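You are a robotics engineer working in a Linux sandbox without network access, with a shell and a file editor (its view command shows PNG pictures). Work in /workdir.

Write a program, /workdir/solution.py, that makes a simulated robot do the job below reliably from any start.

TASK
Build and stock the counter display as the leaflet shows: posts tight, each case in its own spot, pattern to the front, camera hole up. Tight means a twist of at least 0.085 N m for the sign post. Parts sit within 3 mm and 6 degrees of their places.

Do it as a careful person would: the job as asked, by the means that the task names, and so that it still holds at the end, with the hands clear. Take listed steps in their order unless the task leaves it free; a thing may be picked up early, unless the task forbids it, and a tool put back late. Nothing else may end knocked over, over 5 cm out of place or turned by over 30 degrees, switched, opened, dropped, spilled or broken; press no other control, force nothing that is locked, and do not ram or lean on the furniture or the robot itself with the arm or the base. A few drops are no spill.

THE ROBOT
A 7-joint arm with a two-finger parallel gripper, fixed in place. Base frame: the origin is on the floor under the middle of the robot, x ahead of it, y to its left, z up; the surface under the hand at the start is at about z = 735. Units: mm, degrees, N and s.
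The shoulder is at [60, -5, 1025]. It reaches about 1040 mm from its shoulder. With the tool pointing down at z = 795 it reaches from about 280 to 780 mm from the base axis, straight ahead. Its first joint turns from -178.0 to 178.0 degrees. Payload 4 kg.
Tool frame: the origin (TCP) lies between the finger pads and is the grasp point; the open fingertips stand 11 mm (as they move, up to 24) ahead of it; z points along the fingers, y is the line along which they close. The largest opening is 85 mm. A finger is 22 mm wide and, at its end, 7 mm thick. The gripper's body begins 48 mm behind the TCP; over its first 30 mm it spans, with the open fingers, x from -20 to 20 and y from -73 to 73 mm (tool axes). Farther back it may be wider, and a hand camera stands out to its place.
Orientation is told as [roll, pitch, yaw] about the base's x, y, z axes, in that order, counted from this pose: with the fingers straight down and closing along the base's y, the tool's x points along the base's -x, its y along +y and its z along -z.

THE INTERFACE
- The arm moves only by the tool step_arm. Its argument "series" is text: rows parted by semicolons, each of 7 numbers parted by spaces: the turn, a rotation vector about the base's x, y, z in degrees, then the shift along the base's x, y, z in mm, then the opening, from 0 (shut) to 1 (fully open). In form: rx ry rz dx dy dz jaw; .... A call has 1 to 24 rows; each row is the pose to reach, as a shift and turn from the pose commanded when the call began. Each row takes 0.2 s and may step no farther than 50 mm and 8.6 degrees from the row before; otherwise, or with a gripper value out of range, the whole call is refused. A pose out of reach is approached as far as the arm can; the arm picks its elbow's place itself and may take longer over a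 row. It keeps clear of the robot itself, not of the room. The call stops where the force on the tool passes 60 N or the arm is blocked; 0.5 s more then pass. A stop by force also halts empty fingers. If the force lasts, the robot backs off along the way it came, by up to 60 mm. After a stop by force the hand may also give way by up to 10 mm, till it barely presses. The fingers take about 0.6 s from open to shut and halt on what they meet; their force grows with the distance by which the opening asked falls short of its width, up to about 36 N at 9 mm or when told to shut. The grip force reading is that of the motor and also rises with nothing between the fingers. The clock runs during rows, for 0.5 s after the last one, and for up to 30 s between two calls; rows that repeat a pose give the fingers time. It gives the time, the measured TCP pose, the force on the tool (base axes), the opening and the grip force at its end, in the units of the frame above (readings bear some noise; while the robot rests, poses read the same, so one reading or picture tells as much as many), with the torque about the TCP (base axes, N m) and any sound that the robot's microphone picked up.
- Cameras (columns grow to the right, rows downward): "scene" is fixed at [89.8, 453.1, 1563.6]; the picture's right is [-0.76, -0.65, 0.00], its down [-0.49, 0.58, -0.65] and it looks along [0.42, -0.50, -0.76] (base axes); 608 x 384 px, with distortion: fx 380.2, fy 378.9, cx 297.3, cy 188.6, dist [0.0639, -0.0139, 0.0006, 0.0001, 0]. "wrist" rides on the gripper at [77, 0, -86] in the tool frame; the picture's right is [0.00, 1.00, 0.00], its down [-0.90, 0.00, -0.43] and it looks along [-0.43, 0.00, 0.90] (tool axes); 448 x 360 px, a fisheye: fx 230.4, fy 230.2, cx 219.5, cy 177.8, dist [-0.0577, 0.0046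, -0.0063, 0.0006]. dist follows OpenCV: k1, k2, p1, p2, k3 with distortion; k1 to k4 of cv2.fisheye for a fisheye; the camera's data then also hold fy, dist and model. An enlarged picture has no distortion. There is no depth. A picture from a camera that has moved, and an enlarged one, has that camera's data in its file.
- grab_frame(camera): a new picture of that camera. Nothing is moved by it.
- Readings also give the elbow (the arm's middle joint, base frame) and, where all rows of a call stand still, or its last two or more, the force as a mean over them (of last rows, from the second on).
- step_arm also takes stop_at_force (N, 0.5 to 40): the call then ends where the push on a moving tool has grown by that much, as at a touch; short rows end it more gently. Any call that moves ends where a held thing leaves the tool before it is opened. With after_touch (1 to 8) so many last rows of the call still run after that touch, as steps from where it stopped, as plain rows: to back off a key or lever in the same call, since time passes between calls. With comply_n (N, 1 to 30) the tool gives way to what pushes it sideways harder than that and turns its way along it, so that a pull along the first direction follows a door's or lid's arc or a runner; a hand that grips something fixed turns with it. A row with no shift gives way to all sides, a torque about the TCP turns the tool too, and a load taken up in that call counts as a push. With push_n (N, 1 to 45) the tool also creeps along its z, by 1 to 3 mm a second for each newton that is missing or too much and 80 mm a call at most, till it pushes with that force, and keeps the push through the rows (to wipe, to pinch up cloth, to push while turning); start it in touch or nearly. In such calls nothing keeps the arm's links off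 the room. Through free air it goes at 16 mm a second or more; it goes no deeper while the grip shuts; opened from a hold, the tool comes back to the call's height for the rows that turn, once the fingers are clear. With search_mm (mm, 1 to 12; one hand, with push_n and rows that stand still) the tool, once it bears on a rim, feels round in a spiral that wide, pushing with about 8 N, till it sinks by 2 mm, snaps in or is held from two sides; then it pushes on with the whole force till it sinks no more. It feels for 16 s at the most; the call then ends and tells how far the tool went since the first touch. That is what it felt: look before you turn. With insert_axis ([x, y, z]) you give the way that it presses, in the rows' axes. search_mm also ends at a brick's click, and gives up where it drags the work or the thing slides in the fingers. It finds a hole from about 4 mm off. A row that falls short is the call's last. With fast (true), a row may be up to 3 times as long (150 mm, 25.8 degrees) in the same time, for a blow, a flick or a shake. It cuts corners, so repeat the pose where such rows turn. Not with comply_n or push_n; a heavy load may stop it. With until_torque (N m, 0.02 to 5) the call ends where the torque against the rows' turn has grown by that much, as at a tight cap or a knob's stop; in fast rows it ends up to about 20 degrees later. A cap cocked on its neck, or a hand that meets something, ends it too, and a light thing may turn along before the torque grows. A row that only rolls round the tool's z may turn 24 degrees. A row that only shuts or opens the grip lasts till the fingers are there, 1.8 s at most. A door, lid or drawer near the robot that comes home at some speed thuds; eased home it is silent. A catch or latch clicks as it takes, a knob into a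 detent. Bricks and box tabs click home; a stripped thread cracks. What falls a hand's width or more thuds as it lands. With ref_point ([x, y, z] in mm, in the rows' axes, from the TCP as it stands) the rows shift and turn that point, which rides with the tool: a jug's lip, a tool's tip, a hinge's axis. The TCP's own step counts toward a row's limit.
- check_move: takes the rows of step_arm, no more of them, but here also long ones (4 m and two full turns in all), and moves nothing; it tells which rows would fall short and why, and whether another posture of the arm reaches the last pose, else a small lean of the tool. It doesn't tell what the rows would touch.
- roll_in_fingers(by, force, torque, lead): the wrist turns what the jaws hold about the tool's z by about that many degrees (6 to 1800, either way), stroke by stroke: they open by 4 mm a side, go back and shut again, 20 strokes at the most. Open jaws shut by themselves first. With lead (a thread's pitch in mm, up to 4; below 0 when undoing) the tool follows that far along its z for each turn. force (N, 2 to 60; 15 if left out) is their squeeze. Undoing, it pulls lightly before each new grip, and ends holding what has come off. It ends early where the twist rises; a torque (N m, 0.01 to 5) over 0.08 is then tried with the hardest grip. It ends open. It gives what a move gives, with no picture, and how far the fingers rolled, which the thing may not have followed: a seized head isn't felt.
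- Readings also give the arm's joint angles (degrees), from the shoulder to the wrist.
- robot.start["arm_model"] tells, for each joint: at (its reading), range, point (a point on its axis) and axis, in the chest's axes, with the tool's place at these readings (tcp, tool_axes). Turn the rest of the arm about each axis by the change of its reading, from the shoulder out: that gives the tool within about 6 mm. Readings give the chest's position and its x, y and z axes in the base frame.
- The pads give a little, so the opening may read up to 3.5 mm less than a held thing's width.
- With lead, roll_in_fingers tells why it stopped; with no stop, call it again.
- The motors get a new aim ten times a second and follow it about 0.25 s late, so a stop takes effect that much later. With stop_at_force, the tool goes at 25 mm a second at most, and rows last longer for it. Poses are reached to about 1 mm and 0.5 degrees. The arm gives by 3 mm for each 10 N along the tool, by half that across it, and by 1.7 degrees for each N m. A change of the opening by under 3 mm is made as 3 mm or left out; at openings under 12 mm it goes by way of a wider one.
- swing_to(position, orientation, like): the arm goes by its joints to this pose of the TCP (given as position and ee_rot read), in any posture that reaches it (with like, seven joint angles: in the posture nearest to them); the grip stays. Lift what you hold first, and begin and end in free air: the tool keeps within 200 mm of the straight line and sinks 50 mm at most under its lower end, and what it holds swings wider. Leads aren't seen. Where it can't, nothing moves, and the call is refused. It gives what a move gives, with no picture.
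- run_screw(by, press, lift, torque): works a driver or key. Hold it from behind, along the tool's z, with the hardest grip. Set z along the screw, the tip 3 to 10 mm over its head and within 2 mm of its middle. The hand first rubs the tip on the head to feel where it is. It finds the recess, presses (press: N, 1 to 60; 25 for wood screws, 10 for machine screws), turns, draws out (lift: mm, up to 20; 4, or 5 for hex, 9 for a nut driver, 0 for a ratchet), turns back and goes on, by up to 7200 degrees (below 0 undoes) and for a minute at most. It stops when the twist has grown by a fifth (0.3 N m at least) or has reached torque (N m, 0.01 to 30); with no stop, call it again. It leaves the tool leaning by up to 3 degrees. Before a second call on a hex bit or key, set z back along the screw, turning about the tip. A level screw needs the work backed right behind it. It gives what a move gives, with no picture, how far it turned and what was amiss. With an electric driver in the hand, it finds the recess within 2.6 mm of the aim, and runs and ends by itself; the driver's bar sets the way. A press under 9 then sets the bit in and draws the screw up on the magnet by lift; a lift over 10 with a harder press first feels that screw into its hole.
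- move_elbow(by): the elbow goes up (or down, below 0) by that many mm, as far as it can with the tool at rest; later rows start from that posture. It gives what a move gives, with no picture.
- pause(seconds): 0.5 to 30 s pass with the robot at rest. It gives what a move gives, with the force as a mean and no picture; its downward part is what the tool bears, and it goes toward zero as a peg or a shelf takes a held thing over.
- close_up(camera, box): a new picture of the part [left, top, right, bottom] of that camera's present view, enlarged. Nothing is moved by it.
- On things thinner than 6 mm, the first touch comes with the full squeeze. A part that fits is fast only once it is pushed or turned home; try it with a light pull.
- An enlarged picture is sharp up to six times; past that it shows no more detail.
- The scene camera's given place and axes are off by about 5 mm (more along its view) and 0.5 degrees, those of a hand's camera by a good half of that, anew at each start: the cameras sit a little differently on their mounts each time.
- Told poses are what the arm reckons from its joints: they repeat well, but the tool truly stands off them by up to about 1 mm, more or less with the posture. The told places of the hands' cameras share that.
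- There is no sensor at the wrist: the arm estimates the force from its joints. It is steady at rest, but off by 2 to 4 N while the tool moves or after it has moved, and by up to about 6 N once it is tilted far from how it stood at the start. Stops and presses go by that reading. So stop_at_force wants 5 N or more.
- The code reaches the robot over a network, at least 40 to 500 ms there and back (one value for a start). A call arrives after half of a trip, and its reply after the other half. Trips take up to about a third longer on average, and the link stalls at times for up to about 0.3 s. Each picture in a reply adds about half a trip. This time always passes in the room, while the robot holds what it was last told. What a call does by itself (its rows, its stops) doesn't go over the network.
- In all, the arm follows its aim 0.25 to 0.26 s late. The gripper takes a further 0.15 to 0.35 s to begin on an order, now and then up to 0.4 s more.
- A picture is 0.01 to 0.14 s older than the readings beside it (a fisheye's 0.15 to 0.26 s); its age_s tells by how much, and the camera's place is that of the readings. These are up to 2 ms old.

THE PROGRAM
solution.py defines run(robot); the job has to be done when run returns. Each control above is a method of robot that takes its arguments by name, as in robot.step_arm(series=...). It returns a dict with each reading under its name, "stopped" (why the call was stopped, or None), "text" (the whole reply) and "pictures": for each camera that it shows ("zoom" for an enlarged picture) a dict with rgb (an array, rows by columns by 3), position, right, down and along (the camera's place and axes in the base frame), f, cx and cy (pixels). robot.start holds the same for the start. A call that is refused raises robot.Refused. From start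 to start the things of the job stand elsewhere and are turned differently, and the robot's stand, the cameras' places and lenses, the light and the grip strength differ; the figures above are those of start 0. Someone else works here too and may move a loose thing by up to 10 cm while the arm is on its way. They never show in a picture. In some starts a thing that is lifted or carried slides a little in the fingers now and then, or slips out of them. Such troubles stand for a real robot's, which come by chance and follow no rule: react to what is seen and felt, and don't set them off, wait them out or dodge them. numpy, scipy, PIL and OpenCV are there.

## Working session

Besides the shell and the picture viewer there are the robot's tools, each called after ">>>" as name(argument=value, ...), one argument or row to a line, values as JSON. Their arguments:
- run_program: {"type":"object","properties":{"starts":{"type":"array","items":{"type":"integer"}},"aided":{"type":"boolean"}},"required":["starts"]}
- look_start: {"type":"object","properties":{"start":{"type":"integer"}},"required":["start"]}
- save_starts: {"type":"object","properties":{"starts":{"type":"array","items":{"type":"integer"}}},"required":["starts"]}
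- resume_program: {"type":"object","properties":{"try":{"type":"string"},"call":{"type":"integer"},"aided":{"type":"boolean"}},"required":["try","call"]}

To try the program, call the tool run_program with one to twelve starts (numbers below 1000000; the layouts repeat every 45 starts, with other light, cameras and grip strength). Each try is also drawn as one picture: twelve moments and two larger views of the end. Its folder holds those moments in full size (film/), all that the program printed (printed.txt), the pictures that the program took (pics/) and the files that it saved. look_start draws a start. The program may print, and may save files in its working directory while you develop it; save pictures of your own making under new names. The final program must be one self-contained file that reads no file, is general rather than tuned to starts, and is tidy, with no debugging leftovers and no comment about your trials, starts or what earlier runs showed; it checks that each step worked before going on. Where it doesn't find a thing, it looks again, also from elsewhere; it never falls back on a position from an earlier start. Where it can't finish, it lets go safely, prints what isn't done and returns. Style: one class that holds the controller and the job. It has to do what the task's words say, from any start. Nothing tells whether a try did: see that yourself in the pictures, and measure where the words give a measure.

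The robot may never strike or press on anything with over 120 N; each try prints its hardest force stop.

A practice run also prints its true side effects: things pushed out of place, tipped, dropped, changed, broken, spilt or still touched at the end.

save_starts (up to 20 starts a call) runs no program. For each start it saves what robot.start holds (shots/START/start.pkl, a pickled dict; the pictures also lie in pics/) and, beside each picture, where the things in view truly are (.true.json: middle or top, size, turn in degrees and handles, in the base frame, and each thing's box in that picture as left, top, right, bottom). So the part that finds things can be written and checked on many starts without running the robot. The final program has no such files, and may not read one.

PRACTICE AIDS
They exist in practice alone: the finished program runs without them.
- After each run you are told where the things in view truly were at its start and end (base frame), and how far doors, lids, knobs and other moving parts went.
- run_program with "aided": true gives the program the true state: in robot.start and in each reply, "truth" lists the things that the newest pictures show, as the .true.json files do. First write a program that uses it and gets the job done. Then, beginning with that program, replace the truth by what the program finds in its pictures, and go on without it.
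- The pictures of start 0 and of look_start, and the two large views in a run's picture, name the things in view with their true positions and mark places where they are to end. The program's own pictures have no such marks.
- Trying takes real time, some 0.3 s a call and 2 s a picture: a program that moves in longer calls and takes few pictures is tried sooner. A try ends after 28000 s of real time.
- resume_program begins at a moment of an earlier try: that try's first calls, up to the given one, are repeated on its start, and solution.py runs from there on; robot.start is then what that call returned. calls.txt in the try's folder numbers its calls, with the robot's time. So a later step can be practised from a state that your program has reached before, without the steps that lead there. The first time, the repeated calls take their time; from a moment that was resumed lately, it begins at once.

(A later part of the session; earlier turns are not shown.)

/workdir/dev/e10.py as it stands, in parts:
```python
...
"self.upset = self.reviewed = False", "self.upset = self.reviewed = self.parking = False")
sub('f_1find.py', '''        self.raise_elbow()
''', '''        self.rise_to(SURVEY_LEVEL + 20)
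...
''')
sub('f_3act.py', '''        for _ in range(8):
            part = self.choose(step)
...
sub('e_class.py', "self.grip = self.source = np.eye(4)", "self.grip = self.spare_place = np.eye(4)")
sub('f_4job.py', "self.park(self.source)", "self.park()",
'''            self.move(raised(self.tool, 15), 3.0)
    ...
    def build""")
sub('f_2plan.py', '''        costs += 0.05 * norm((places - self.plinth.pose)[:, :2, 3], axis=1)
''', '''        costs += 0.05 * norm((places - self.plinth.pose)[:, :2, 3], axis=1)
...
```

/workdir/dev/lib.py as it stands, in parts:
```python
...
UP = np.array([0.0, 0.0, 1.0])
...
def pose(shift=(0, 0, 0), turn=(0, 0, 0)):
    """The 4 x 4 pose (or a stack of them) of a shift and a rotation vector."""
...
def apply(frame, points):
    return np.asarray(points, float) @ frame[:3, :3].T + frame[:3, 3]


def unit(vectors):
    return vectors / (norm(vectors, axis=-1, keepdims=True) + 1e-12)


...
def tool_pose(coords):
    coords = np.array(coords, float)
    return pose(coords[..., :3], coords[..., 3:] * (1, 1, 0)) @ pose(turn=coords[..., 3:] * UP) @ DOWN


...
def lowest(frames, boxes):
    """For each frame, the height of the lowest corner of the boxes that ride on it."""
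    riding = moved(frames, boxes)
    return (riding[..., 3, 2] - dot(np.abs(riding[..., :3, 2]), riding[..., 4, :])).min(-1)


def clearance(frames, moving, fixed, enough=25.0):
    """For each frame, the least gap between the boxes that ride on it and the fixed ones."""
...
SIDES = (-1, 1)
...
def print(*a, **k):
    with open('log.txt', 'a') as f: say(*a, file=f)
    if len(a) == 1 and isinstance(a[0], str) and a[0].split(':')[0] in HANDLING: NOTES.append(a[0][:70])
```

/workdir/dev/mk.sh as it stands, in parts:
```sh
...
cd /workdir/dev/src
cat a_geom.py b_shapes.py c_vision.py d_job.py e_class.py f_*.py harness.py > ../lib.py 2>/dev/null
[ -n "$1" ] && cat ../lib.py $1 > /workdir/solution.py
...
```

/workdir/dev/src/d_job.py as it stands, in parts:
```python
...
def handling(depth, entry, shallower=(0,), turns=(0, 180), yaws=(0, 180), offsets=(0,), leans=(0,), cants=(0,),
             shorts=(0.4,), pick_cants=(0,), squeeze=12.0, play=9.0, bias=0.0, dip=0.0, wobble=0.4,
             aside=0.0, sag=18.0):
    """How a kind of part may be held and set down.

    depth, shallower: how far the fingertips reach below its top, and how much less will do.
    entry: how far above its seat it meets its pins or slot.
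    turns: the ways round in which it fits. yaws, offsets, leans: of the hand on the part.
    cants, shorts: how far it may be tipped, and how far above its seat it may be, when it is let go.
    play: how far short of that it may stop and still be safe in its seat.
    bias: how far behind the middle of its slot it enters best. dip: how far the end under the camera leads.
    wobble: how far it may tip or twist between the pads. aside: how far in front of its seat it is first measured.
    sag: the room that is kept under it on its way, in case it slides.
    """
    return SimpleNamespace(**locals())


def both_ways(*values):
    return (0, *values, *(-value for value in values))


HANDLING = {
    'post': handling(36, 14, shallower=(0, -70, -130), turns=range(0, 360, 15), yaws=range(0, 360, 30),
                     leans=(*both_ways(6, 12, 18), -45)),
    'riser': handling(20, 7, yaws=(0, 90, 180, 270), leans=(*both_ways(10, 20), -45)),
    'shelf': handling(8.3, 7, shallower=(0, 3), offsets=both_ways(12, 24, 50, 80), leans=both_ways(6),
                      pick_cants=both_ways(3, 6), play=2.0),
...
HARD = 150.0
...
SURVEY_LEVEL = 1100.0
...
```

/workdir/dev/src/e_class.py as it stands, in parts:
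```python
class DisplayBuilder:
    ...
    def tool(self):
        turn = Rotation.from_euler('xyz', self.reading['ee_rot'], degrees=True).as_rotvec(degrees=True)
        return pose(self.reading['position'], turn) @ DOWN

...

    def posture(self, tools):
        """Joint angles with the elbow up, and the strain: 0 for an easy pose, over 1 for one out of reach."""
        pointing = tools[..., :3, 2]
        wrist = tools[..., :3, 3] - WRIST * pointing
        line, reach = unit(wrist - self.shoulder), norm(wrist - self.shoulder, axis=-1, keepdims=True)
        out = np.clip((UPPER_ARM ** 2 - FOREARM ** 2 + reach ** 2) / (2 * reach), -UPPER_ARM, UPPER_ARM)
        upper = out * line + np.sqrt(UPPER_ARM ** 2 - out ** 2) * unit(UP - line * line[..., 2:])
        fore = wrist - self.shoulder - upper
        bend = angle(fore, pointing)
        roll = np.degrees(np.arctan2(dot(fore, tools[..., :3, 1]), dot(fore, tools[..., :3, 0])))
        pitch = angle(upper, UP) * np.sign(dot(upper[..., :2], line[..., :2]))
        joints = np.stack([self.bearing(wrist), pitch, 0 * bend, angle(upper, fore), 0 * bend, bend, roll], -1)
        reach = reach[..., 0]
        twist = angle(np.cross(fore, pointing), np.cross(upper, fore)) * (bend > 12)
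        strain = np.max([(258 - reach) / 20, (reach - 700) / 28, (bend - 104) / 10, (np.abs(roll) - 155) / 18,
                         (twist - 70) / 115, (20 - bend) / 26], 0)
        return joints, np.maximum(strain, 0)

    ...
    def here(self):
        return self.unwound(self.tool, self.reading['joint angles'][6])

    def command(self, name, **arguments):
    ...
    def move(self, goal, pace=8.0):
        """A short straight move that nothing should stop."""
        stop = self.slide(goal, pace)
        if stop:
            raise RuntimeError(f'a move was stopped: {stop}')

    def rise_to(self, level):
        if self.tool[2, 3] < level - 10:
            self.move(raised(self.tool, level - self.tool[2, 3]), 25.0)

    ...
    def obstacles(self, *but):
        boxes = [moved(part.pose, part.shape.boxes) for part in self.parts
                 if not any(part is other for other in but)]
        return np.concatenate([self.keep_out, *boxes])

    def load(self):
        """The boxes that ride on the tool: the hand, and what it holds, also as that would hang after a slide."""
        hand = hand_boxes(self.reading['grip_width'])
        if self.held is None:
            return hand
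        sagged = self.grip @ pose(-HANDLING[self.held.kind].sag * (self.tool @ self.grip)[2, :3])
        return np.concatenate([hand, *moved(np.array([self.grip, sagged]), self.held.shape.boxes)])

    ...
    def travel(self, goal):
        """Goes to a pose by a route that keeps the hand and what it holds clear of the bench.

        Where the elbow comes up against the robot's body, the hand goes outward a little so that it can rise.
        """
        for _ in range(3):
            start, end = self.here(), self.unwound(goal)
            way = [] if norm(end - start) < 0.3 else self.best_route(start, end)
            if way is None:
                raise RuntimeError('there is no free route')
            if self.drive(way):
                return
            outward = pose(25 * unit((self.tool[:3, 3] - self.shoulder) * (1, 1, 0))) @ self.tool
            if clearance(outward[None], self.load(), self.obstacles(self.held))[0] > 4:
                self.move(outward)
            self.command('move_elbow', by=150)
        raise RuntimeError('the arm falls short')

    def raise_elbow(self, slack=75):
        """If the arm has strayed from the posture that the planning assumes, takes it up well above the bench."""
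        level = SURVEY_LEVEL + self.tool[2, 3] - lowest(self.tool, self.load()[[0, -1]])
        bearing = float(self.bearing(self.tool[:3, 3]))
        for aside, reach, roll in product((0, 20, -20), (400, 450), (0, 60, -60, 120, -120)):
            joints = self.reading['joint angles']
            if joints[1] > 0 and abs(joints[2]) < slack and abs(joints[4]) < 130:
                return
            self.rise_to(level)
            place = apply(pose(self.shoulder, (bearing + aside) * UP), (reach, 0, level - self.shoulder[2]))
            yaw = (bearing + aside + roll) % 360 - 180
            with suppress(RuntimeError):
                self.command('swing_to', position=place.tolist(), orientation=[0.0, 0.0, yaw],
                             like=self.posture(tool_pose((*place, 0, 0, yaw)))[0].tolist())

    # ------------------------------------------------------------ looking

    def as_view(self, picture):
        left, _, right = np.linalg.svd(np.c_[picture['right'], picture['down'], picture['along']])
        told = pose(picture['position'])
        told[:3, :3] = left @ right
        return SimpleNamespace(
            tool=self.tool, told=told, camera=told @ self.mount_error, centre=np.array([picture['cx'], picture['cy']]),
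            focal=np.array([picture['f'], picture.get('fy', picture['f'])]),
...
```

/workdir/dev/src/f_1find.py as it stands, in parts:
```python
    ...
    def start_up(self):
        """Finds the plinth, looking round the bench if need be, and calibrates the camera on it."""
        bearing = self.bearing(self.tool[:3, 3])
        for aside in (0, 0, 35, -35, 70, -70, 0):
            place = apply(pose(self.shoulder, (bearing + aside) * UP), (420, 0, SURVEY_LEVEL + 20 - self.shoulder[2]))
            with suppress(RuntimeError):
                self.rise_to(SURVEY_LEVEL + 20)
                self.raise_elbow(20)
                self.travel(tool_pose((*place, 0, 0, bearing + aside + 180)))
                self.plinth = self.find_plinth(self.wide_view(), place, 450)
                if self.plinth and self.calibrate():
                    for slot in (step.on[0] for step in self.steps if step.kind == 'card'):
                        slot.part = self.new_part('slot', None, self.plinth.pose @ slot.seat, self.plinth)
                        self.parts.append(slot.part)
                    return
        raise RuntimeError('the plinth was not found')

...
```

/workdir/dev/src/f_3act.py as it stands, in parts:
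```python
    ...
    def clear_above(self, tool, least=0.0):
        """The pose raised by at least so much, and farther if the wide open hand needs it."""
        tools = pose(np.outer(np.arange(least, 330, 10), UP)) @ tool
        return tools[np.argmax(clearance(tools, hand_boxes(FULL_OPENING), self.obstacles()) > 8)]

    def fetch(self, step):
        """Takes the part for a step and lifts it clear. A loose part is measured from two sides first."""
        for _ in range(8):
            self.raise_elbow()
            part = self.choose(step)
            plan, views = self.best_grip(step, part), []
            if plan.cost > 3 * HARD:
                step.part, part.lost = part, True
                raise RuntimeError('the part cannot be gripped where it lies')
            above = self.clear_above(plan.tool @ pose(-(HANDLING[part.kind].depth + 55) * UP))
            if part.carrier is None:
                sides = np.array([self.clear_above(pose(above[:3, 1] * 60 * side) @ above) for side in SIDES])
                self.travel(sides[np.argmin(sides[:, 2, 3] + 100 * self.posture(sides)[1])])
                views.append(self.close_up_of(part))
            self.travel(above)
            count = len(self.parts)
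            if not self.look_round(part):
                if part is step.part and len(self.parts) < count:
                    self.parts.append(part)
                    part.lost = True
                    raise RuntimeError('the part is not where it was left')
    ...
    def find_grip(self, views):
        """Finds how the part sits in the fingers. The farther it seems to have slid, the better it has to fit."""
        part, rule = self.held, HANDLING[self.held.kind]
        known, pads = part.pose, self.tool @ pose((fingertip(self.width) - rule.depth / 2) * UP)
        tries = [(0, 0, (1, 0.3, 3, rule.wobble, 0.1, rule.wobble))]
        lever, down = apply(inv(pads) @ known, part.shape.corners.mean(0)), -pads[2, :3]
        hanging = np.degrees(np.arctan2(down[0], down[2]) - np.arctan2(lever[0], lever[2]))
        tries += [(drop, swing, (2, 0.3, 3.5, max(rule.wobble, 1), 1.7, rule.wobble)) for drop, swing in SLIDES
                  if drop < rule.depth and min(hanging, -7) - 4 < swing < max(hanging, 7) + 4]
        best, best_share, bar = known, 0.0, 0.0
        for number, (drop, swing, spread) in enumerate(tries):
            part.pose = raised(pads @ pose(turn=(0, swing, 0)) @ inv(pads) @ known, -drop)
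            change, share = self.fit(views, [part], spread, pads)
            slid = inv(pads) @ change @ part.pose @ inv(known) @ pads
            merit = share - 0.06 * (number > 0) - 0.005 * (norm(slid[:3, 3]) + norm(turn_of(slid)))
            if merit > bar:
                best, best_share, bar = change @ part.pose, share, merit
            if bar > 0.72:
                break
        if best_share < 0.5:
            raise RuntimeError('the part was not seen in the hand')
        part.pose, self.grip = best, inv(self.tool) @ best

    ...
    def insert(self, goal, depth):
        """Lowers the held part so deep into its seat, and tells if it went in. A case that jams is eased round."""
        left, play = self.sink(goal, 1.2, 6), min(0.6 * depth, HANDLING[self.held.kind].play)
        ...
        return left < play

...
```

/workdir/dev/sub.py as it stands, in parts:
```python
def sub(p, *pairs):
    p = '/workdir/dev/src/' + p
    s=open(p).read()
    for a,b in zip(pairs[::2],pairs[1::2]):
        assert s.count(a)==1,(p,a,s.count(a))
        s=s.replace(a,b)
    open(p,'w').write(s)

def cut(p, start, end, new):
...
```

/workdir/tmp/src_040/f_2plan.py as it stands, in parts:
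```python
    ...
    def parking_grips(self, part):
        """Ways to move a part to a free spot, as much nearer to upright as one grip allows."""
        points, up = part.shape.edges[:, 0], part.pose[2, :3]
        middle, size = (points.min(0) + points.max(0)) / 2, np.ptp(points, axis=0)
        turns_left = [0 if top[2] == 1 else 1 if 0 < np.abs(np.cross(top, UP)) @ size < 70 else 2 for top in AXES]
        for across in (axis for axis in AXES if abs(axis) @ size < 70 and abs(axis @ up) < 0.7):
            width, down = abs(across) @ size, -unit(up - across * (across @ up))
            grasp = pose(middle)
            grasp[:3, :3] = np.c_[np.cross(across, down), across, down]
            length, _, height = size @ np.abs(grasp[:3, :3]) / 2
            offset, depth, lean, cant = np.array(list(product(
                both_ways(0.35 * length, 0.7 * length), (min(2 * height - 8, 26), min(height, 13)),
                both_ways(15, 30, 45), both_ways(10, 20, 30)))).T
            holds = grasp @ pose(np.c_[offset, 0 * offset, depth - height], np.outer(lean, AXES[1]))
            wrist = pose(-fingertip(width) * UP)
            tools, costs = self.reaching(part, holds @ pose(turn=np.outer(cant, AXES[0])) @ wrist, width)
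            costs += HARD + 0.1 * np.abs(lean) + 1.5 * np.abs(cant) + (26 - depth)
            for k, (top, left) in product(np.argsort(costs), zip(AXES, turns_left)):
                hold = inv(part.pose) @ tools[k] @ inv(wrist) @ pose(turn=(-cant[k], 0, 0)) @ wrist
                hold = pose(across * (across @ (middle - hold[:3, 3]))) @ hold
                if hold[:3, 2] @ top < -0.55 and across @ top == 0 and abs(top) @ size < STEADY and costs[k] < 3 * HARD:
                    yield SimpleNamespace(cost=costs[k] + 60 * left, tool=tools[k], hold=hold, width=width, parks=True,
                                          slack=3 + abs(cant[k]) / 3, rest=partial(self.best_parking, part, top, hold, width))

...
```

View /workdir/tmp/m.png

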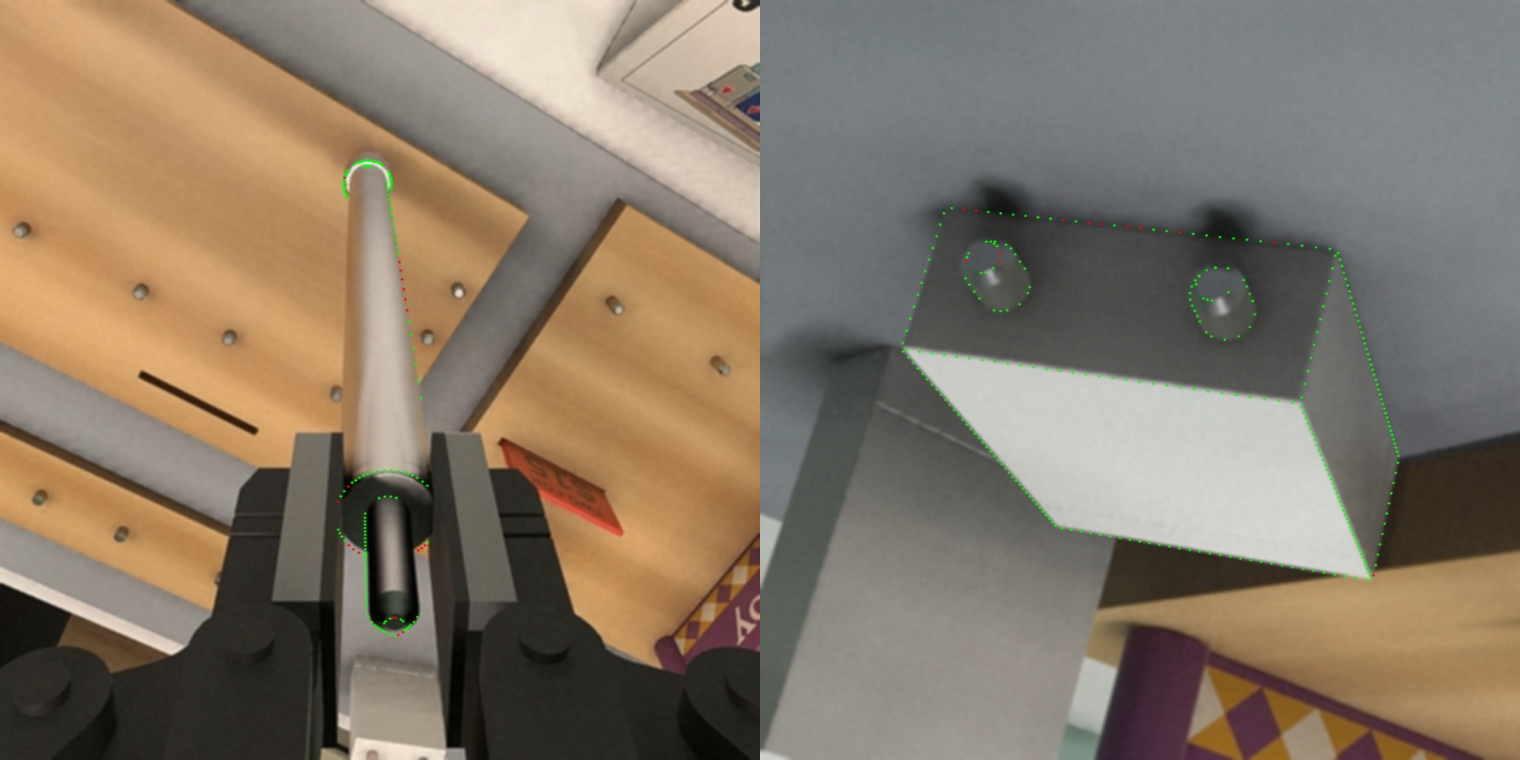

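```bash
cd /workdir/dev; python - <<'EOF'
import pickle,glob
for f in sorted(glob.glob('/workdir/shots/*/start.pkl'))[:3]:
    d=pickle.load(open(f,'rb')); print(d['arm_model']['range'])
EOF
cat > /tmp/e3.py <<'EOF'
import sys; sys.path.insert(0,'/workdir/dev')
from sub import *
cut('e_class.py', "    def raise_elbow(", "    # ------------------------------------------------------------ looking", '''    def raise_elbow(self, anyway=False):
        """If the arm has strayed from the posture that the planning assumes, takes it up well above the bench."""
        level = SURVEY_LEVEL + self.tool[2, 3] - lowest(self.tool, self.load()[[0, -1]])
        bearing = float(np.clip(self.bearing(self.tool[:3, 3]), -60, 60))
        for aside, reach, roll in product((0, 20, -20), (400, 450), (0, 60, -60, 120, -120)):
            joints = self.reading['joint angles']
            if not anyway and joints[1] > 0 and abs(joints[2]) < 75 and abs(joints[4]) < 130:
                return
            self.rise_to(level)
            place = apply(pose(self.shoulder, (bearing + aside) * UP), (reach, 0, level - self.shoulder[2]))
            yaw = (bearing + aside + roll) % 360 - 180
            with suppress(RuntimeError):
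                self.command('swing_to', position=place.tolist(), orientation=[0.0, 0.0, yaw],
                             like=self.posture(tool_pose((*place, 0, 0, yaw)))[0].tolist())
                anyway = False

''')
sub('e_class.py', '''        for _ in range(3):
            start, end = self.here()''', '''        for _ in range(3):
            if self.held is None:
                self.raise_elbow()
            start, end = self.here()''',
"(258 - reach) / 20", "(262 - reach) / 17",
'''            outward = pose(25 * unit((self.tool[:3, 3] - self.shoulder) * (1, 1, 0))) @ self.tool
            if clearance(outward[None], self.load(), self.obstacles(self.held))[0] > 4:
                self.move(outward)
''', '''            away = self.outward(self.tool, [25])
            if clearance(away, self.load(), self.obstacles(self.held))[0] > 4:
                self.move(away[0])
''', '''    def posture(self, tools):''', '''    def outward(self, tool, distances):
        return pose(np.outer(distances, unit((tool[:3, 3] - self.shoulder) * (1, 1, 0)))) @ tool

    def posture(self, tools):''')
cut('f_1find.py', "        bearing = self.bearing(self.tool[:3, 3])\n        for aside in (0, 0, 35", "                self.plinth = self.find_plinth", '''        self.raise_elbow(anyway=True)
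        for bearing in (15, 50, -20, 85, -55, 15):
            place = apply(pose(self.shoulder, bearing * UP), (420, 0, SURVEY_LEVEL + 20 - self.shoulder[2]))
            with suppress(RuntimeError):
                self.rise_to(SURVEY_LEVEL)
                self.travel(tool_pose((*place, 0, 0, bearing + 180)))
''')
sub('f_4job.py', "        self.raise_elbow()\n", "        self.raise_elbow(anyway='falls short' in trouble)\n")
sub('f_3act.py', "            self.raise_elbow()\n            part = self.choose", "            part = self.choose",
'''            above = self.clear_above(plan.tool @ pose(-(HANDLING[part.kind].depth + 55) * UP))
            if part.carrier is None:
                sides = np.array([self.clear_above(pose(above[:3, 1] * 60 * side) @ above) for side in SIDES])
''', '''            above = self.perch(plan.tool @ pose(-(HANDLING[part.kind].depth + 55) * UP))
            if part.carrier is None:
                sides = np.array([self.perch(pose(above[:3, 1] * 60 * side) @ above) for side in SIDES])
''', '''    def fetch(self, step):''', '''    def perch(self, tool):
        """The nearest pose that leaves the open hand clear and is well within the arm's reach."""
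        tools = np.array([self.clear_above(other) for other in self.outward(tool, both_ways(15, 30, 45, 60))])
        return tools[np.argmin(np.maximum(self.posture(tools)[1], 0.8))]

    def fetch(self, step):''',
"(2, 0.3, 3.5, max(rule.wobble, 1), 1.7, rule.wobble)", "(rule.sway, 0.3, 3.5, max(rule.wobble, 1), 1.7, rule.wobble)")
sub('d_job.py', "             aside=0.0, sag=18.0):", "             aside=0.0, sag=18.0, sway=2.0):",
"    sag: the room that is kept under it on its way, in case it slides.\n", "    sag: the room that is kept under it on its way, in case it slides. sway: how far a slide may take it sideways.\n",
"leans=(*both_ways(6, 12, 18), -45)),", "leans=(*both_ways(6, 12, 18), -45), sway=0.6),")
sub('f_2plan.py', "            costs += HARD + 0.1 * np.abs(lean) + 1.5 * np.abs(cant) + (26 - depth)\n",
"            costs += HARD + 0.1 * np.abs(lean) + 1.5 * np.abs(cant) + (26 - depth)\n            costs += 1e3 * (width * np.abs(np.sin(np.radians(cant))) > height + 0.1)\n")
EOF
python /tmp/e3.py; ./mk.sh main_all.py; cat t40.py; python t37.py 045_start46:133 045_start46:148
```

```text
[[-175.0, 175.0], [-126.0, 126.0], [-175.0, 175.0], [2.0, 145.0], [-175.0, 175.0], [-117.0, 117.0], [-175.0, 175.0]]
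[[-175.0, 175.0], [-126.0, 126.0], [-175.0, 175.0], [2.0, 145.0], [-175.0, 175.0], [-117.0, 117.0], [-175.0, 175.0]]
[[-175.0, 175.0], [-126.0, 126.0], [-175.0, 175.0], [2.0, 145.0], [-175.0, 175.0], [-117.0, 117.0], [-175.0, 175.0]]
from off import *
import time
quiet()
def test(f):
    b,views,members,d=load_fit(f); part=members[0]
    tool=views[0].tool
    b.reading=dict(position=tool[:3,3],ee_rot=Rotation.from_matrix((tool@inv(DOWN))[:3,:3]).as_euler('xyz',degrees=True))
    b.held=part; b.width=2*part.shape.face[1]; b.grip=inv(tool)@part.pose; b.parking=False; g0=b.grip; t=time.time()
    try: b.find_grip(views)
    except RuntimeError as e: print(e)
    print(f[-34:],'was %.2f'%d['share'],'now %.2f'%b.fit(views,[part],(.1,)*6,search=False)[1],six(b.grip@inv(g0)).round(1),'%.1fs'%(time.time()-t))
    return [cv2.resize(draw(b,v,[part]),(430,430),interpolation=cv2.INTER_AREA) for v in views[:2]]
if __name__=='__main__':
    ims=sum((test('/workdir/runs/'+a.replace(':','/fits/')+'.pkl') for a in sys.argv[1:]),[])
    cv2.imwrite('/workdir/tmp/m.png',np.hstack(ims[:4]))
045_start46:133 riser [ 111. -146.   39.] [0. 0. 1.] cost 0 False [-0.  0. 62.] [-0. -0. -1.]
045_start46:148 riser [ 290. -111.   -7.] [-0.68 -0.73 -0.  ] cost 241 True [ 0. 21. 45.] [ 0. -1.  0.]
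  parked [ 225. -154.   -9.] [ 0.  1. -0.]
  then 189 True [ 0. 16. 49.] [-0.   -0.71 -0.71]
```

```bash
cd /workdir/dev; python t40.py 045_start53:143_96_post; ls ../runs/045_start46/st; ls ../runs/0[34]*/fits/*post.pkl | wc -l; grep -l "NOTE slid" ../runs/0[34]*/log.txt | while read f; do awk -v f=$f '/=== step/{s=$3} /fit#.* post/{l=$1 $2} /NOTE slid/&&(s==0||s==1){print f, l, $0}' $f; done | cut -c1-150
```

```text
s/045_start53/fits/143_96_post.pkl was 0.52 now 0.97 [ 0.   0.1 23.7  0.7  2.1  0. ] 0.7s
118.pkl
148.pkl
168.pkl
183.pkl
198.pkl
213.pkl
228.pkl
260.pkl
28.pkl
292.pkl
327.pkl
359.pkl
395.pkl
430.pkl
469.pkl
503.pkl
536.pkl
562.pkl
62.pkl
620.pkl
645.pkl
96.pkl
1233
../runs/031_start10/log.txt [105]fit#152   NOTE slid [ 0.2  1.1 -6.2 -0.  -0.1  0. ]
../runs/033_start1/log.txt [81]fit#101   NOTE slid [ 1.7  0.1 -4.5 -1.8 -0.5  0. ]
../runs/033_start1/log.txt [87]fit#105   NOTE slid [ 1.3  0.1 -4.4  0.3 -0.6 -0. ]
../runs/033_start1/log.txt [90]fit#107   NOTE slid [  1.2  -0.2 -16.6   0.6  -1.4   0. ]
../runs/033_start1/log.txt [239]fit#161   NOTE slid [ 2.1  0.  -7.5 -0.2 -0.8  0. ]
../runs/033_start1/log.txt [242]fit#163   NOTE slid [-3.4 -0.  -5.2  0.1  0.6  0. ]
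../runs/036_start4/log.txt [55]fit#97   NOTE slid [ 1.   1.4 -9.8  0.   0.   0. ]
../runs/037_start1/log.txt [88]fit#103   NOTE slid [-0.3  0.1 -9.2  0.1 -0.1  0. ]
../runs/037_start5/log.txt [49]fit#94   NOTE slid [ 2.   1.4 -4.9 -0.3 -2.4 -0. ]
../runs/040_start46/log.txt [77]fit#100   NOTE slid [ 0.  -0.2 -6.7 -0.  -0.  -0. ]
../runs/040_start61/log.txt [51]fit#100   NOTE slid [-1.  -1.7  2.9 -0.1 -9.1  0. ]
../runs/040_start61/log.txt [67]fit#106   NOTE slid [-1.  -1.7  5.7 -0.2 -0.  -0. ]
../runs/045_start53/log.txt [143]fit#96   NOTE slid [  3.4  -0.4 -21.1   0.7   1.8   0. ]
```

>>> run_program(
  starts=[46,53,49,50,51,52,54,56],
)

```text
start 46: the program ran to its end; ended at 2878 s after 1290 calls; force stops 0; side effects: none; picture: runs/046_start46/film.png
truly, at the start (base frame, mm): display plinth middle [371.0, 379.0, 756.0], turned -45.0 degrees; white riser middle [510.0, 52.0, 774.0], turned -52.0 degrees; white riser middle [397.0, 69.0, 774.0], turned 0.0 degrees; display shelf middle [260.0, 270.0, 749.0], turned -45.0 degrees; header sign middle [627.0, 133.0, 782.0], turned 45.0 degrees; yellow price card middle [493.0, 162.0, 770.0], turned -45.0 degrees; red offer card middle [529.0, 197.0, 770.0], turned -45.0 degrees; purple case holder middle [90.0, 425.0, 754.0], turned 125.0 degrees; teal wave phone case middle [92.0, 630.0, 822.0], turned -45.0 degrees; purple case holder middle [117.0, 465.0, 754.0], turned -45.0 degrees; orange dotted phone case middle [-15.0, 525.0, 822.0], turned -45.0 degrees; purple case holder middle [153.0, 501.0, 754.0], turned -45.0 degrees; yellow star phone case middle [128.0, 665.0, 822.0], turned -45.0 degrees; purple case holder middle [188.0, 536.0, 754.0], turned -45.0 degrees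; white heart phone case middle [21.0, 560.0, 822.0], turned -45.0 degrees; purple case holder middle [224.0, 571.0, 754.0], turned -45.0 degrees
truly, at the end (base frame, mm): display plinth middle [373.0, 382.0, 756.0], turned -46.0 degrees; white riser middle [498.0, 294.0, 792.0], turned -46.0 degrees; white riser middle [289.0, 510.0, 792.0], turned 136.0 degrees; display shelf middle [394.0, 402.0, 827.0], turned 134.0 degrees; header sign middle [424.0, 432.0, 1019.0], turned 134.0 degrees; yellow price card middle [272.0, 389.0, 772.0], turned -46.0 degrees; red offer card middle [378.0, 282.0, 772.0], turned -46.0 degrees; purple case holder middle [464.0, 330.0, 842.0], turned 134.0 degrees; teal wave phone case middle [324.0, 473.0, 912.0], turned -46.0 degrees; purple case holder middle [294.0, 453.0, 772.0], turned 135.0 degrees; orange dotted phone case middle [393.0, 401.0, 912.0], turned -46.0 degrees; purple case holder middle [394.0, 402.0, 842.0], turned 134.0 degrees; yellow star phone case middle [464.0, 330.0, 912.0], turned -46.0 degrees; purple case holder middle [273.0, 280.0, 754.0], turned 134.0 degrees; white heart phone case middle [21.0, 560.0, 822.0], turned -45.0 degrees; purple case holder middle [352.0, 361.0, 772.0], turned -46.0 degrees
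8 holder [329] LEFT holder: the part slipped out
8 holder [339] found [-98. -18.  10.] up [ 0.02 -1.   -0.01]
8 holder [360] cost 168 parks [378] caught 15 [387] cost 264 [403] SHORT [69.4, 36.1, -5.5, 104.5, 25.7, 35.9, 40.2] [438] slid [-1.8  0.4  2.4 -0.4  1.   0.4] [444] caught 4 [448] slid [-3.5  0.4  1.3  0.8 -8.1 -0.4]
8 holder [476] caught 15 [485] cost 225 [503] slid [ 0.5 -0.4  1.6 -1.1  2.8  0.1] [511] SHORT [74.8, 37.4, 0.5, 101.7, 21.2, 39.2, 42.9] [520] SHORT [75.9, 38.2, 0.7, 100.6, 22.6, 41.0, 41.0] [529] SHORT [82.2, 31.2, 4.2, 114.6, 25.9, 37.0, 33.1] holder: the part cannot be fitted as it is held
8 holder [550] caught 15 [559] cost 256 [575] SHORT [71.3, 36.0, -3.1, 104.1, 23.5, 35.6, 41.9] [583] SHORT [71.7, 37.2, -3.4, 101.6, 23.4, 39.5, 41.7] [592] SHORT [74.4, 29.1, -1.6, 116.5, 25.2, 33.1, 36.6] [609] caught 4 [613] slid [-2.9  0.7  0.5  1.2 -7.3 -0.3]
8 holder [692] SHORT [70.0, 31.8, -3.8, 118.6, 26.1, 26.3, 37.1] [706] slid [-1.9  0.5  3.1  0.9 -0.4 -0.2] [710] SHORT [74.8, 28.3, 21.8, 113.7, -26.3, 27.7, -80.3] holder: a move was stopped: stopped in row 8: the force on the tool ch
8 holder [726] slid [ 2.5 -0.5  1.4 -0.8  5.6  0.2] holder: a move was stopped: stopped in row 7: the force on the tool ch
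8 holder holder: the part cannot be fitted as it is held
9 holder [739] caught 14
10 holder holder: the part cannot be gripped where it lies
10 holder [784] found [-106.   -8.    0.] up [0.02 0.06 1.  ]
10 holder holder: the part cannot be gripped where it lies
10 holder [811] found [-107.  -10.    0.] up [-0.01 -0.08  1.  ]
not done: [8, 10, 15, 17] calls 1290

start 53: the program ran to its end; ended at 1789 s after 816 calls; force stops 0; side effects: none; picture: runs/046_start53/film.png
truly, at the start (base frame, mm): display plinth middle [403.0, 410.0, 756.0], turned -45.0 degrees; white riser middle [452.0, 115.0, 774.0], turned 63.0 degrees; white riser middle [520.0, 110.0, 774.0], turned -59.0 degrees; display shelf middle [293.0, 301.0, 749.0], turned -45.0 degrees; header sign middle [661.0, 166.0, 782.0], turned 45.0 degrees; yellow price card middle [527.0, 194.0, 770.0], turned -45.0 degrees; red offer card middle [562.0, 230.0, 770.0], turned -45.0 degrees; purple case holder middle [113.0, 460.0, 754.0], turned -45.0 degrees; teal wave phone case middle [122.0, 660.0, 822.0], turned -45.0 degrees; purple case holder middle [148.0, 495.0, 754.0], turned -45.0 degrees; orange dotted phone case middle [16.0, 553.0, 822.0], turned -45.0 degrees; purple case holder middle [184.0, 530.0, 754.0], turned -45.0 degrees; yellow star phone case middle [158.0, 695.0, 822.0], turned -45.0 degrees; purple case holder middle [219.0, 566.0, 754.0], turned -45.0 degrees; white heart phone case middle [51.0, 589.0, 822.0], turned -45.0 degrees; purple case holder middle [413.0, 674.0, 748.0], turned 105.0 degrees
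truly, at the end (base frame, mm): display plinth middle [404.0, 411.0, 756.0], turned -45.0 degrees; white riser middle [318.0, 537.0, 792.0], turned 135.0 degrees; white riser middle [531.0, 324.0, 792.0], turned -45.0 degrees; display shelf middle [424.0, 431.0, 827.0], turned 135.0 degrees; header sign middle [455.0, 462.0, 1019.0], turned 135.0 degrees; yellow price card middle [303.0, 416.0, 772.0], turned -46.0 degrees; red offer card middle [409.0, 309.0, 772.0], turned -45.0 degrees; purple case holder middle [354.0, 501.0, 842.0], turned 135.0 degrees; teal wave phone case middle [355.0, 501.0, 912.0], turned -45.0 degrees; purple case holder middle [425.0, 430.0, 842.0], turned 135.0 degrees; orange dotted phone case middle [425.0, 430.0, 912.0], turned -45.0 degrees; purple case holder middle [312.0, 461.0, 772.0], turned 135.0 degrees; yellow star phone case middle [495.0, 359.0, 912.0], turned -45.0 degrees; purple case holder middle [495.0, 359.0, 842.0], turned -45.0 degrees; white heart phone case middle [313.0, 460.0, 842.0], turned -45.0 degrees; purple case holder middle [383.0, 390.0, 772.0], turned -45.0 degrees
14 case [549] caught 14 [550] search>-2ok
not done: [] calls 816

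start 49: the program ran to its end; ended at 3112 s after 948 calls; force stops 0; side effects: none; picture: runs/046_start49/film.png
truly, at the start (base frame, mm): display plinth middle [444.0, 317.0, 756.0], turned -33.0 degrees; white riser middle [566.0, -40.0, 774.0], turned 56.0 degrees; white riser middle [483.0, -26.0, 774.0], turned 63.0 degrees; display shelf middle [329.0, 194.0, 749.0], turned -45.0 degrees; header sign middle [697.0, 60.0, 782.0], turned 45.0 degrees; yellow price card middle [562.0, 88.0, 770.0], turned -45.0 degrees; red offer card middle [598.0, 124.0, 770.0], turned -45.0 degrees; purple case holder middle [148.0, 354.0, 754.0], turned -45.0 degrees; teal wave phone case middle [158.0, 553.0, 822.0], turned -45.0 degrees; purple case holder middle [184.0, 389.0, 754.0], turned -45.0 degrees; orange dotted phone case middle [51.0, 447.0, 822.0], turned -45.0 degrees; purple case holder middle [219.0, 424.0, 754.0], turned -45.0 degrees; yellow star phone case middle [193.0, 589.0, 822.0], turned -45.0 degrees; purple case holder middle [255.0, 460.0, 754.0], turned -45.0 degrees; white heart phone case middle [87.0, 483.0, 822.0], turned -45.0 degrees; purple case holder middle [290.0, 495.0, 754.0], turned -45.0 degrees
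truly, at the end (base frame, mm): display plinth middle [447.0, 319.0, 756.0], turned -32.0 degrees; white riser middle [567.0, -40.0, 774.0], turned 56.0 degrees; white riser middle [483.0, -26.0, 774.0], turned 63.0 degrees; display shelf middle [329.0, 194.0, 749.0], turned -45.0 degrees; header sign middle [484.0, 380.0, 1019.0], turned 148.0 degrees; yellow price card middle [348.0, 301.0, 772.0], turned -32.0 degrees; red offer card middle [475.0, 221.0, 772.0], turned -32.0 degrees; purple case holder middle [148.0, 354.0, 754.0], turned -45.0 degrees; teal wave phone case middle [158.0, 553.0, 822.0], turned -46.0 degrees; purple case holder middle [184.0, 389.0, 754.0], turned -45.0 degrees; orange dotted phone case middle [50.0, 446.0, 822.0], turned -45.0 degrees; purple case holder middle [219.0, 424.0, 754.0], turned -45.0 degrees; yellow star phone case middle [192.0, 587.0, 822.0], turned -45.0 degrees; purple case holder middle [431.0, 294.0, 772.0], turned 148.0 degrees; white heart phone case middle [78.0, 486.0, 827.0], turned -46.0 degrees; purple case holder middle [516.0, 242.0, 772.0], turned 148.0 degrees
survey incomplete
0 post [38] swing [-10.7, 8.6, 115.3, 14.1] [43] swing [-8.2, -22.5, 99.7, 9.4] [48] swing [-15.2, -9.2, 105.2, -8.0]
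2 riser [163] swing [-9.2, 1.6, 114.2, 11.5] [167] swing [-7.1, -22.7, 99.0, 9.9] [187] swing [-34.0, 2.9, 118.9, -24.2] riser: the part was not found
2 riser [212] swing [-2.8, 2.2, 102.0, -29.4] [218] found [ 290. -245.  -18.] up [0. 0. 1.]
2 riser riser: the part was not seen in the hand
2 riser riser: the part was not seen in the hand
2 riser riser: the part was not seen in the hand
2 riser riser: the part was not seen in the hand
2 riser riser: the part was not seen in the hand
2 riser riser: the part was not seen in the hand
3 riser [264] caught 14 [288] swing [-15.1, -13.0, 104.9, -10.4] [299] swing [-13.4, 26.5, 108.2, 19.7] [304] swing [-14.4, -18.1, 109.1, 25.6] riser: the part was not found
3 riser [335] swing [-8.2, 27.7, 106.1, 15.9] [339] swing [-6.0, -20.8, 101.0, 9.8] [348] swing [-12.3, -11.1, 108.2, -8.5] riser: the part was not found
3 riser riser: the part was not found
8 holder [433] slid [-0.6  0.2 -3.4  0.   0.  -0. ]
not done: [2, 3, 4, 5, 6, 7, 12, 13, 14, 15, 17] calls 948

start 50: the program ran to its end; ended at 1918 s after 876 calls; force stops 0; side effects: none; picture: runs/046_start50/film.png
truly, at the start (base frame, mm): display plinth middle [368.0, 375.0, 756.0], turned -45.0 degrees; white riser middle [472.0, 17.0, 774.0], turned -61.0 degrees; white riser middle [429.0, 45.0, 774.0], turned 132.0 degrees; display shelf middle [258.0, 265.0, 749.0], turned -45.0 degrees; header sign middle [626.0, 131.0, 782.0], turned 45.0 degrees; yellow price card middle [491.0, 159.0, 770.0], turned -45.0 degrees; red offer card middle [527.0, 194.0, 770.0], turned -45.0 degrees; purple case holder middle [78.0, 424.0, 754.0], turned -45.0 degrees; teal wave phone case middle [87.0, 624.0, 822.0], turned -45.0 degrees; purple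 case holder middle [113.0, 460.0, 754.0], turned -45.0 degrees; orange dotted phone case middle [-19.0, 518.0, 822.0], turned -45.0 degrees; purple case holder middle [148.0, 495.0, 754.0], turned -45.0 degrees; yellow star phone case middle [122.0, 660.0, 822.0], turned -45.0 degrees; purple case holder middle [184.0, 530.0, 754.0], turned -45.0 degrees; white heart phone case middle [16.0, 553.0, 822.0], turned -45.0 degrees; purple case holder middle [444.0, 618.0, 748.0], turned 147.0 degrees
truly, at the end (base frame, mm): display plinth middle [368.0, 376.0, 756.0], turned -45.0 degrees; white riser middle [281.0, 502.0, 792.0], turned -44.0 degrees; display shelf middle [388.0, 396.0, 827.0], turned 136.0 degrees; header sign middle [419.0, 427.0, 1019.0], turned 135.0 degrees; yellow price card middle [266.0, 380.0, 772.0], turned -45.0 degrees; red offer card middle [373.0, 275.0, 772.0], turned -45.0 degrees; purple case holder middle [388.0, 396.0, 842.0], turned -44.0 degrees; teal wave phone case middle [317.0, 466.0, 912.0], turned -44.0 degrees; purple case holder middle [347.0, 355.0, 772.0], turned -45.0 degrees; orange dotted phone case middle [388.0, 396.0, 912.0], turned -44.0 degrees; purple case holder middle [276.0, 425.0, 772.0], turned -44.0 degrees; yellow star phone case middle [459.0, 327.0, 912.0], turned -44.0 degrees; purple case holder middle [460.0, 327.0, 842.0], turned -45.0 degrees; white heart phone case middle [276.0, 424.0, 842.0], turned -44.0 degrees; purple case holder middle [418.0, 285.0, 772.0], turned -45.0 degrees; blue flower phone case middle [347.0, 354.0, 842.0], turned -45.0 degrees
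4 shelf [204] slid [ 0.3 -0.1 -5.5 -0.  -0.   0.2]
5 holder [245] caught 7
10 holder [396] cost 180 parks [415] caught 31 holder: the part slipped out
10 holder [425] found [  -1. -140.  -17.] up [0. 0. 1.]
11 sign [496] slid [-0.  -0.3 -3.5 -0.   0.   0. ]
12 case [540] caught 14 [541] search>6 [555] caught 15 [556] search>-0ok
14 case [633] caught 13 [634] search>-0ok
not done: [] calls 876

start 51: the program ran to its end; ended at 1891 s after 809 calls; force stops 0; side effects: none; picture: runs/046_start51/film.png
truly, at the start (base frame, mm): display plinth middle [471.0, 358.0, 756.0], turned -45.0 degrees; white riser middle [614.0, -3.0, 774.0], turned 142.0 degrees; white riser middle [543.0, 57.0, 774.0], turned -10.0 degrees; display shelf middle [362.0, 248.0, 749.0], turned -45.0 degrees; header sign middle [730.0, 115.0, 782.0], turned 45.0 degrees; yellow price card middle [595.0, 142.0, 770.0], turned -45.0 degrees; red offer card middle [631.0, 178.0, 770.0], turned -45.0 degrees; purple case holder middle [181.0, 406.0, 754.0], turned -45.0 degrees; teal wave phone case middle [189.0, 606.0, 822.0], turned -45.0 degrees; purple case holder middle [216.0, 441.0, 754.0], turned -45.0 degrees; orange dotted phone case middle [83.0, 499.0, 822.0], turned -45.0 degrees; purple case holder middle [251.0, 477.0, 754.0], turned -45.0 degrees; yellow star phone case middle [224.0, 641.0, 822.0], turned -45.0 degrees; purple case holder middle [286.0, 512.0, 754.0], turned -45.0 degrees; white heart phone case middle [118.0, 535.0, 822.0], turned -45.0 degrees; purple case holder middle [584.0, 460.0, 752.0], turned -140.0 degrees
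truly, at the end (base frame, mm): display plinth middle [472.0, 359.0, 756.0], turned -44.0 degrees; white riser middle [600.0, 274.0, 792.0], turned 136.0 degrees; white riser middle [384.0, 483.0, 792.0], turned 136.0 degrees; display shelf middle [492.0, 378.0, 827.0], turned 136.0 degrees; header sign middle [522.0, 410.0, 1019.0], turned 136.0 degrees; yellow price card middle [371.0, 362.0, 772.0], turned -44.0 degrees; red offer card middle [479.0, 258.0, 772.0], turned -44.0 degrees; purple case holder middle [380.0, 407.0, 772.0], turned -44.0 degrees; teal wave phone case middle [420.0, 448.0, 912.0], turned -44.0 degrees; purple case holder middle [564.0, 309.0, 842.0], turned -44.0 degrees; orange dotted phone case middle [491.0, 378.0, 912.0], turned -44.0 degrees; purple case holder middle [523.0, 268.0, 772.0], turned 136.0 degrees; yellow star phone case middle [564.0, 309.0, 912.0], turned -44.0 degrees; purple case holder middle [451.0, 337.0, 772.0], turned 136.0 degrees; white heart phone case middle [379.0, 407.0, 842.0], turned -44.0 degrees; purple case holder middle [491.0, 378.0, 842.0], turned 136.0 degrees
6 holder [273] caught 6
13 case [523] caught 9 [524] search>-4ok
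not done: [] calls 809

start 52: the program ran to its end; ended at 1846 s after 807 calls; force stops 0; side effects: none; picture: runs/046_start52/film.png
truly, at the start (base frame, mm): display plinth middle [475.0, -145.0, 756.0], turned -90.0 degrees; white riser middle [273.0, -449.0, 774.0], turned 24.0 degrees; white riser middle [286.0, -385.0, 774.0], turned 9.0 degrees; display shelf middle [320.0, -145.0, 749.0], turned -90.0 degrees; header sign middle [485.0, -500.0, 782.0], turned 0.0 degrees; yellow price card middle [410.0, -385.0, 770.0], turned -90.0 degrees; red offer card middle [460.0, -385.0, 770.0], turned -90.0 degrees; purple case holder middle [305.0, 95.0, 754.0], turned -90.0 degrees; teal wave phone case middle [453.0, 230.0, 822.0], turned -90.0 degrees; purple case holder middle [355.0, 95.0, 754.0], turned -90.0 degrees; orange dotted phone case middle [303.0, 230.0, 822.0], turned -90.0 degrees; purple case holder middle [405.0, 95.0, 754.0], turned -90.0 degrees; yellow star phone case middle [503.0, 230.0, 822.0], turned -90.0 degrees; purple case holder middle [455.0, 95.0, 754.0], turned -90.0 degrees; white heart phone case middle [353.0, 230.0, 822.0], turned -90.0 degrees; purple case holder middle [690.0, -26.0, 748.0], turned 62.0 degrees
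truly, at the end (base frame, mm): display plinth middle [477.0, -144.0, 756.0], turned -90.0 degrees; white riser middle [505.0, -294.0, 792.0], turned -90.0 degrees; white riser middle [505.0, 5.0, 792.0], turned 90.0 degrees; display shelf middle [505.0, -144.0, 827.0], turned 90.0 degrees; header sign middle [549.0, -145.0, 1019.0], turned 90.0 degrees; yellow price card middle [409.0, -70.0, 772.0], turned -90.0 degrees; red offer card middle [409.0, -219.0, 772.0], turned -90.0 degrees; purple case holder middle [447.0, -44.0, 772.0], turned 90.0 degrees; teal wave phone case middle [505.0, -44.0, 912.0], turned -90.0 degrees; purple case holder middle [506.0, -245.0, 842.0], turned -90.0 degrees; orange dotted phone case middle [505.0, -145.0, 912.0], turned -90.0 degrees; purple case holder middle [447.0, -244.0, 772.0], turned 90.0 degrees; yellow star phone case middle [506.0, -245.0, 912.0], turned -90.0 degrees; purple case holder middle [447.0, -144.0, 772.0], turned 90.0 degrees; white heart phone case middle [447.0, -44.0, 842.0], turned -90.0 degrees; purple case holder middle [505.0, -145.0, 842.0], turned 90.0 degrees
4 shelf [193] caught 3
13 case [512] caught 8 [513] search>-4ok
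14 case [548] slid [-0.  -0.1 -3.2  0.3  3.   1. ]
16 case [633] caught 4 [634] search>-0ok
17 case [671] slid [-0.7 -0.5 -1.1  1.4  2.7  1.3]
19 card [759] swing [25.8, -95.0, 92.1, -156.9]
not done: [] calls 807

start 54: the program ran to its end; ended at 2023 s after 849 calls; force stops 0; side effects: none; picture: runs/046_start54/film.png
truly, at the start (base frame, mm): display plinth middle [483.0, 45.0, 756.0], turned -90.0 degrees; white riser middle [278.0, -253.0, 774.0], turned 179.0 degrees; white riser middle [325.0, -273.0, 774.0], turned 96.0 degrees; display shelf middle [328.0, 46.0, 749.0], turned -90.0 degrees; header sign middle [490.0, -310.0, 782.0], turned 0.0 degrees; yellow price card middle [416.0, -194.0, 770.0], turned -90.0 degrees; red offer card middle [466.0, -195.0, 770.0], turned -90.0 degrees; purple case holder middle [314.0, 286.0, 754.0], turned -90.0 degrees; teal wave phone case middle [463.0, 420.0, 822.0], turned -90.0 degrees; purple case holder middle [364.0, 286.0, 754.0], turned -90.0 degrees; orange dotted phone case middle [313.0, 421.0, 822.0], turned -90.0 degrees; purple case holder middle [414.0, 286.0, 754.0], turned -90.0 degrees; yellow star phone case middle [513.0, 420.0, 822.0], turned -90.0 degrees; purple case holder middle [464.0, 285.0, 754.0], turned -90.0 degrees; white heart phone case middle [363.0, 421.0, 822.0], turned -90.0 degrees; purple case holder middle [514.0, 285.0, 754.0], turned -90.0 degrees
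truly, at the end (base frame, mm): display plinth middle [485.0, 45.0, 756.0], turned -91.0 degrees; white riser middle [514.0, 195.0, 792.0], turned 89.0 degrees; display shelf middle [513.0, 45.0, 827.0], turned 89.0 degrees; header sign middle [556.0, 45.0, 1019.0], turned 89.0 degrees; yellow price card middle [417.0, 121.0, 772.0], turned -91.0 degrees; red offer card middle [416.0, -30.0, 772.0], turned -91.0 degrees; purple case holder middle [454.0, -54.0, 772.0], turned -91.0 degrees; teal wave phone case middle [515.0, 145.0, 912.0], turned -90.0 degrees; purple case holder middle [454.0, 45.0, 772.0], turned 89.0 degrees; orange dotted phone case middle [513.0, 45.0, 912.0], turned -91.0 degrees; purple case holder middle [512.0, -55.0, 842.0], turned -91.0 degrees; yellow star phone case middle [512.0, -55.0, 912.0], turned -91.0 degrees; purple case holder middle [513.0, 45.0, 842.0], turned 89.0 degrees; white heart phone case middle [456.0, 144.0, 842.0], turned -91.0 degrees; purple case holder middle [456.0, 145.0, 772.0], turned -91.0 degrees; blue flower phone case middle [454.0, 46.0, 842.0], turned -91.0 degrees
0 post [23] swing [-0.2, -2.6, 88.7, 0.0] [53] caught 12
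6 holder [274] caught 6
15 case [620] caught 16
not done: [] calls 849

start 56: the program ran to its end; ended at 2042 s after 1009 calls; force stops 0; side effects: none; picture: runs/046_start56/film.png
truly, at the start (base frame, mm): display plinth middle [425.0, 5.0, 756.0], turned -90.0 degrees; white riser middle [238.0, -205.0, 774.0], turned -155.0 degrees; white riser middle [267.0, -271.0, 774.0], turned -67.0 degrees; display shelf middle [270.0, 5.0, 749.0], turned -90.0 degrees; header sign middle [435.0, -350.0, 782.0], turned 0.0 degrees; yellow price card middle [360.0, -235.0, 770.0], turned -90.0 degrees; red offer card middle [410.0, -235.0, 770.0], turned -90.0 degrees; purple case holder middle [255.0, 245.0, 754.0], turned -90.0 degrees; teal wave phone case middle [403.0, 380.0, 822.0], turned -90.0 degrees; purple case holder middle [305.0, 245.0, 754.0], turned -90.0 degrees; orange dotted phone case middle [253.0, 380.0, 822.0], turned -90.0 degrees; purple case holder middle [355.0, 245.0, 754.0], turned -90.0 degrees; yellow star phone case middle [453.0, 380.0, 822.0], turned -90.0 degrees; purple case holder middle [405.0, 245.0, 754.0], turned -90.0 degrees; white heart phone case middle [303.0, 380.0, 822.0], turned -90.0 degrees; purple case holder middle [497.0, 272.0, 754.0], turned 157.0 degrees
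truly, at the end (base frame, mm): display plinth middle [427.0, 5.0, 756.0], turned -90.0 degrees; white riser middle [454.0, 155.0, 792.0], turned 91.0 degrees; display shelf middle [456.0, 5.0, 827.0], turned 90.0 degrees; header sign middle [499.0, 5.0, 1019.0], turned 90.0 degrees; yellow price card middle [358.0, 80.0, 772.0], turned -90.0 degrees; red offer card middle [410.0, -235.0, 770.0], turned -90.0 degrees; purple case holder middle [398.0, -96.0, 772.0], turned -90.0 degrees; teal wave phone case middle [455.0, 106.0, 912.0], turned -89.0 degrees; purple case holder middle [397.0, 5.0, 772.0], turned -90.0 degrees; orange dotted phone case middle [456.0, 5.0, 912.0], turned -90.0 degrees; purple case holder middle [396.0, 104.0, 772.0], turned 91.0 degrees; yellow star phone case middle [457.0, -95.0, 912.0], turned -90.0 degrees; purple case holder middle [456.0, -95.0, 842.0], turned -90.0 degrees; white heart phone case middle [396.0, 104.0, 842.0], turned -89.0 degrees; purple case holder middle [456.0, 5.0, 842.0], turned -90.0 degrees; blue flower phone case middle [396.0, 6.0, 842.0], turned -90.0 degrees
0 post [23] swing [-8.7, -9.9, 95.9, -1.2]
4 shelf [196] caught 5
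13 case [513] slid [-3.9 -0.7 -3.2  0.4  1.4  0.9]
18 card card: the part cannot be gripped where it lies
18 card [699] swing [-12.4, 22.8, 107.7, -25.2] [702] found [240. -69. -11.] up [0.   0.02 1.  ]
19 card card: the part cannot be gripped where it lies
19 card [775] found [234. -21.  -8.] up [-0.09 -0.05  0.99]
19 card card: the part cannot be gripped where it lies
19 card [810] found [246. -18. -15.] up [0.12 0.03 0.99]
19 card card: the part cannot be gripped where it lies
19 card [845] found [261. -17.  29.] up [ 0.99 -0.1   0.11]
19 card card: the part cannot be gripped where it lies
19 card [881] found [261. -19.  29.] up [ 0.99 -0.1   0.09]
not done: [19] calls 1009
```

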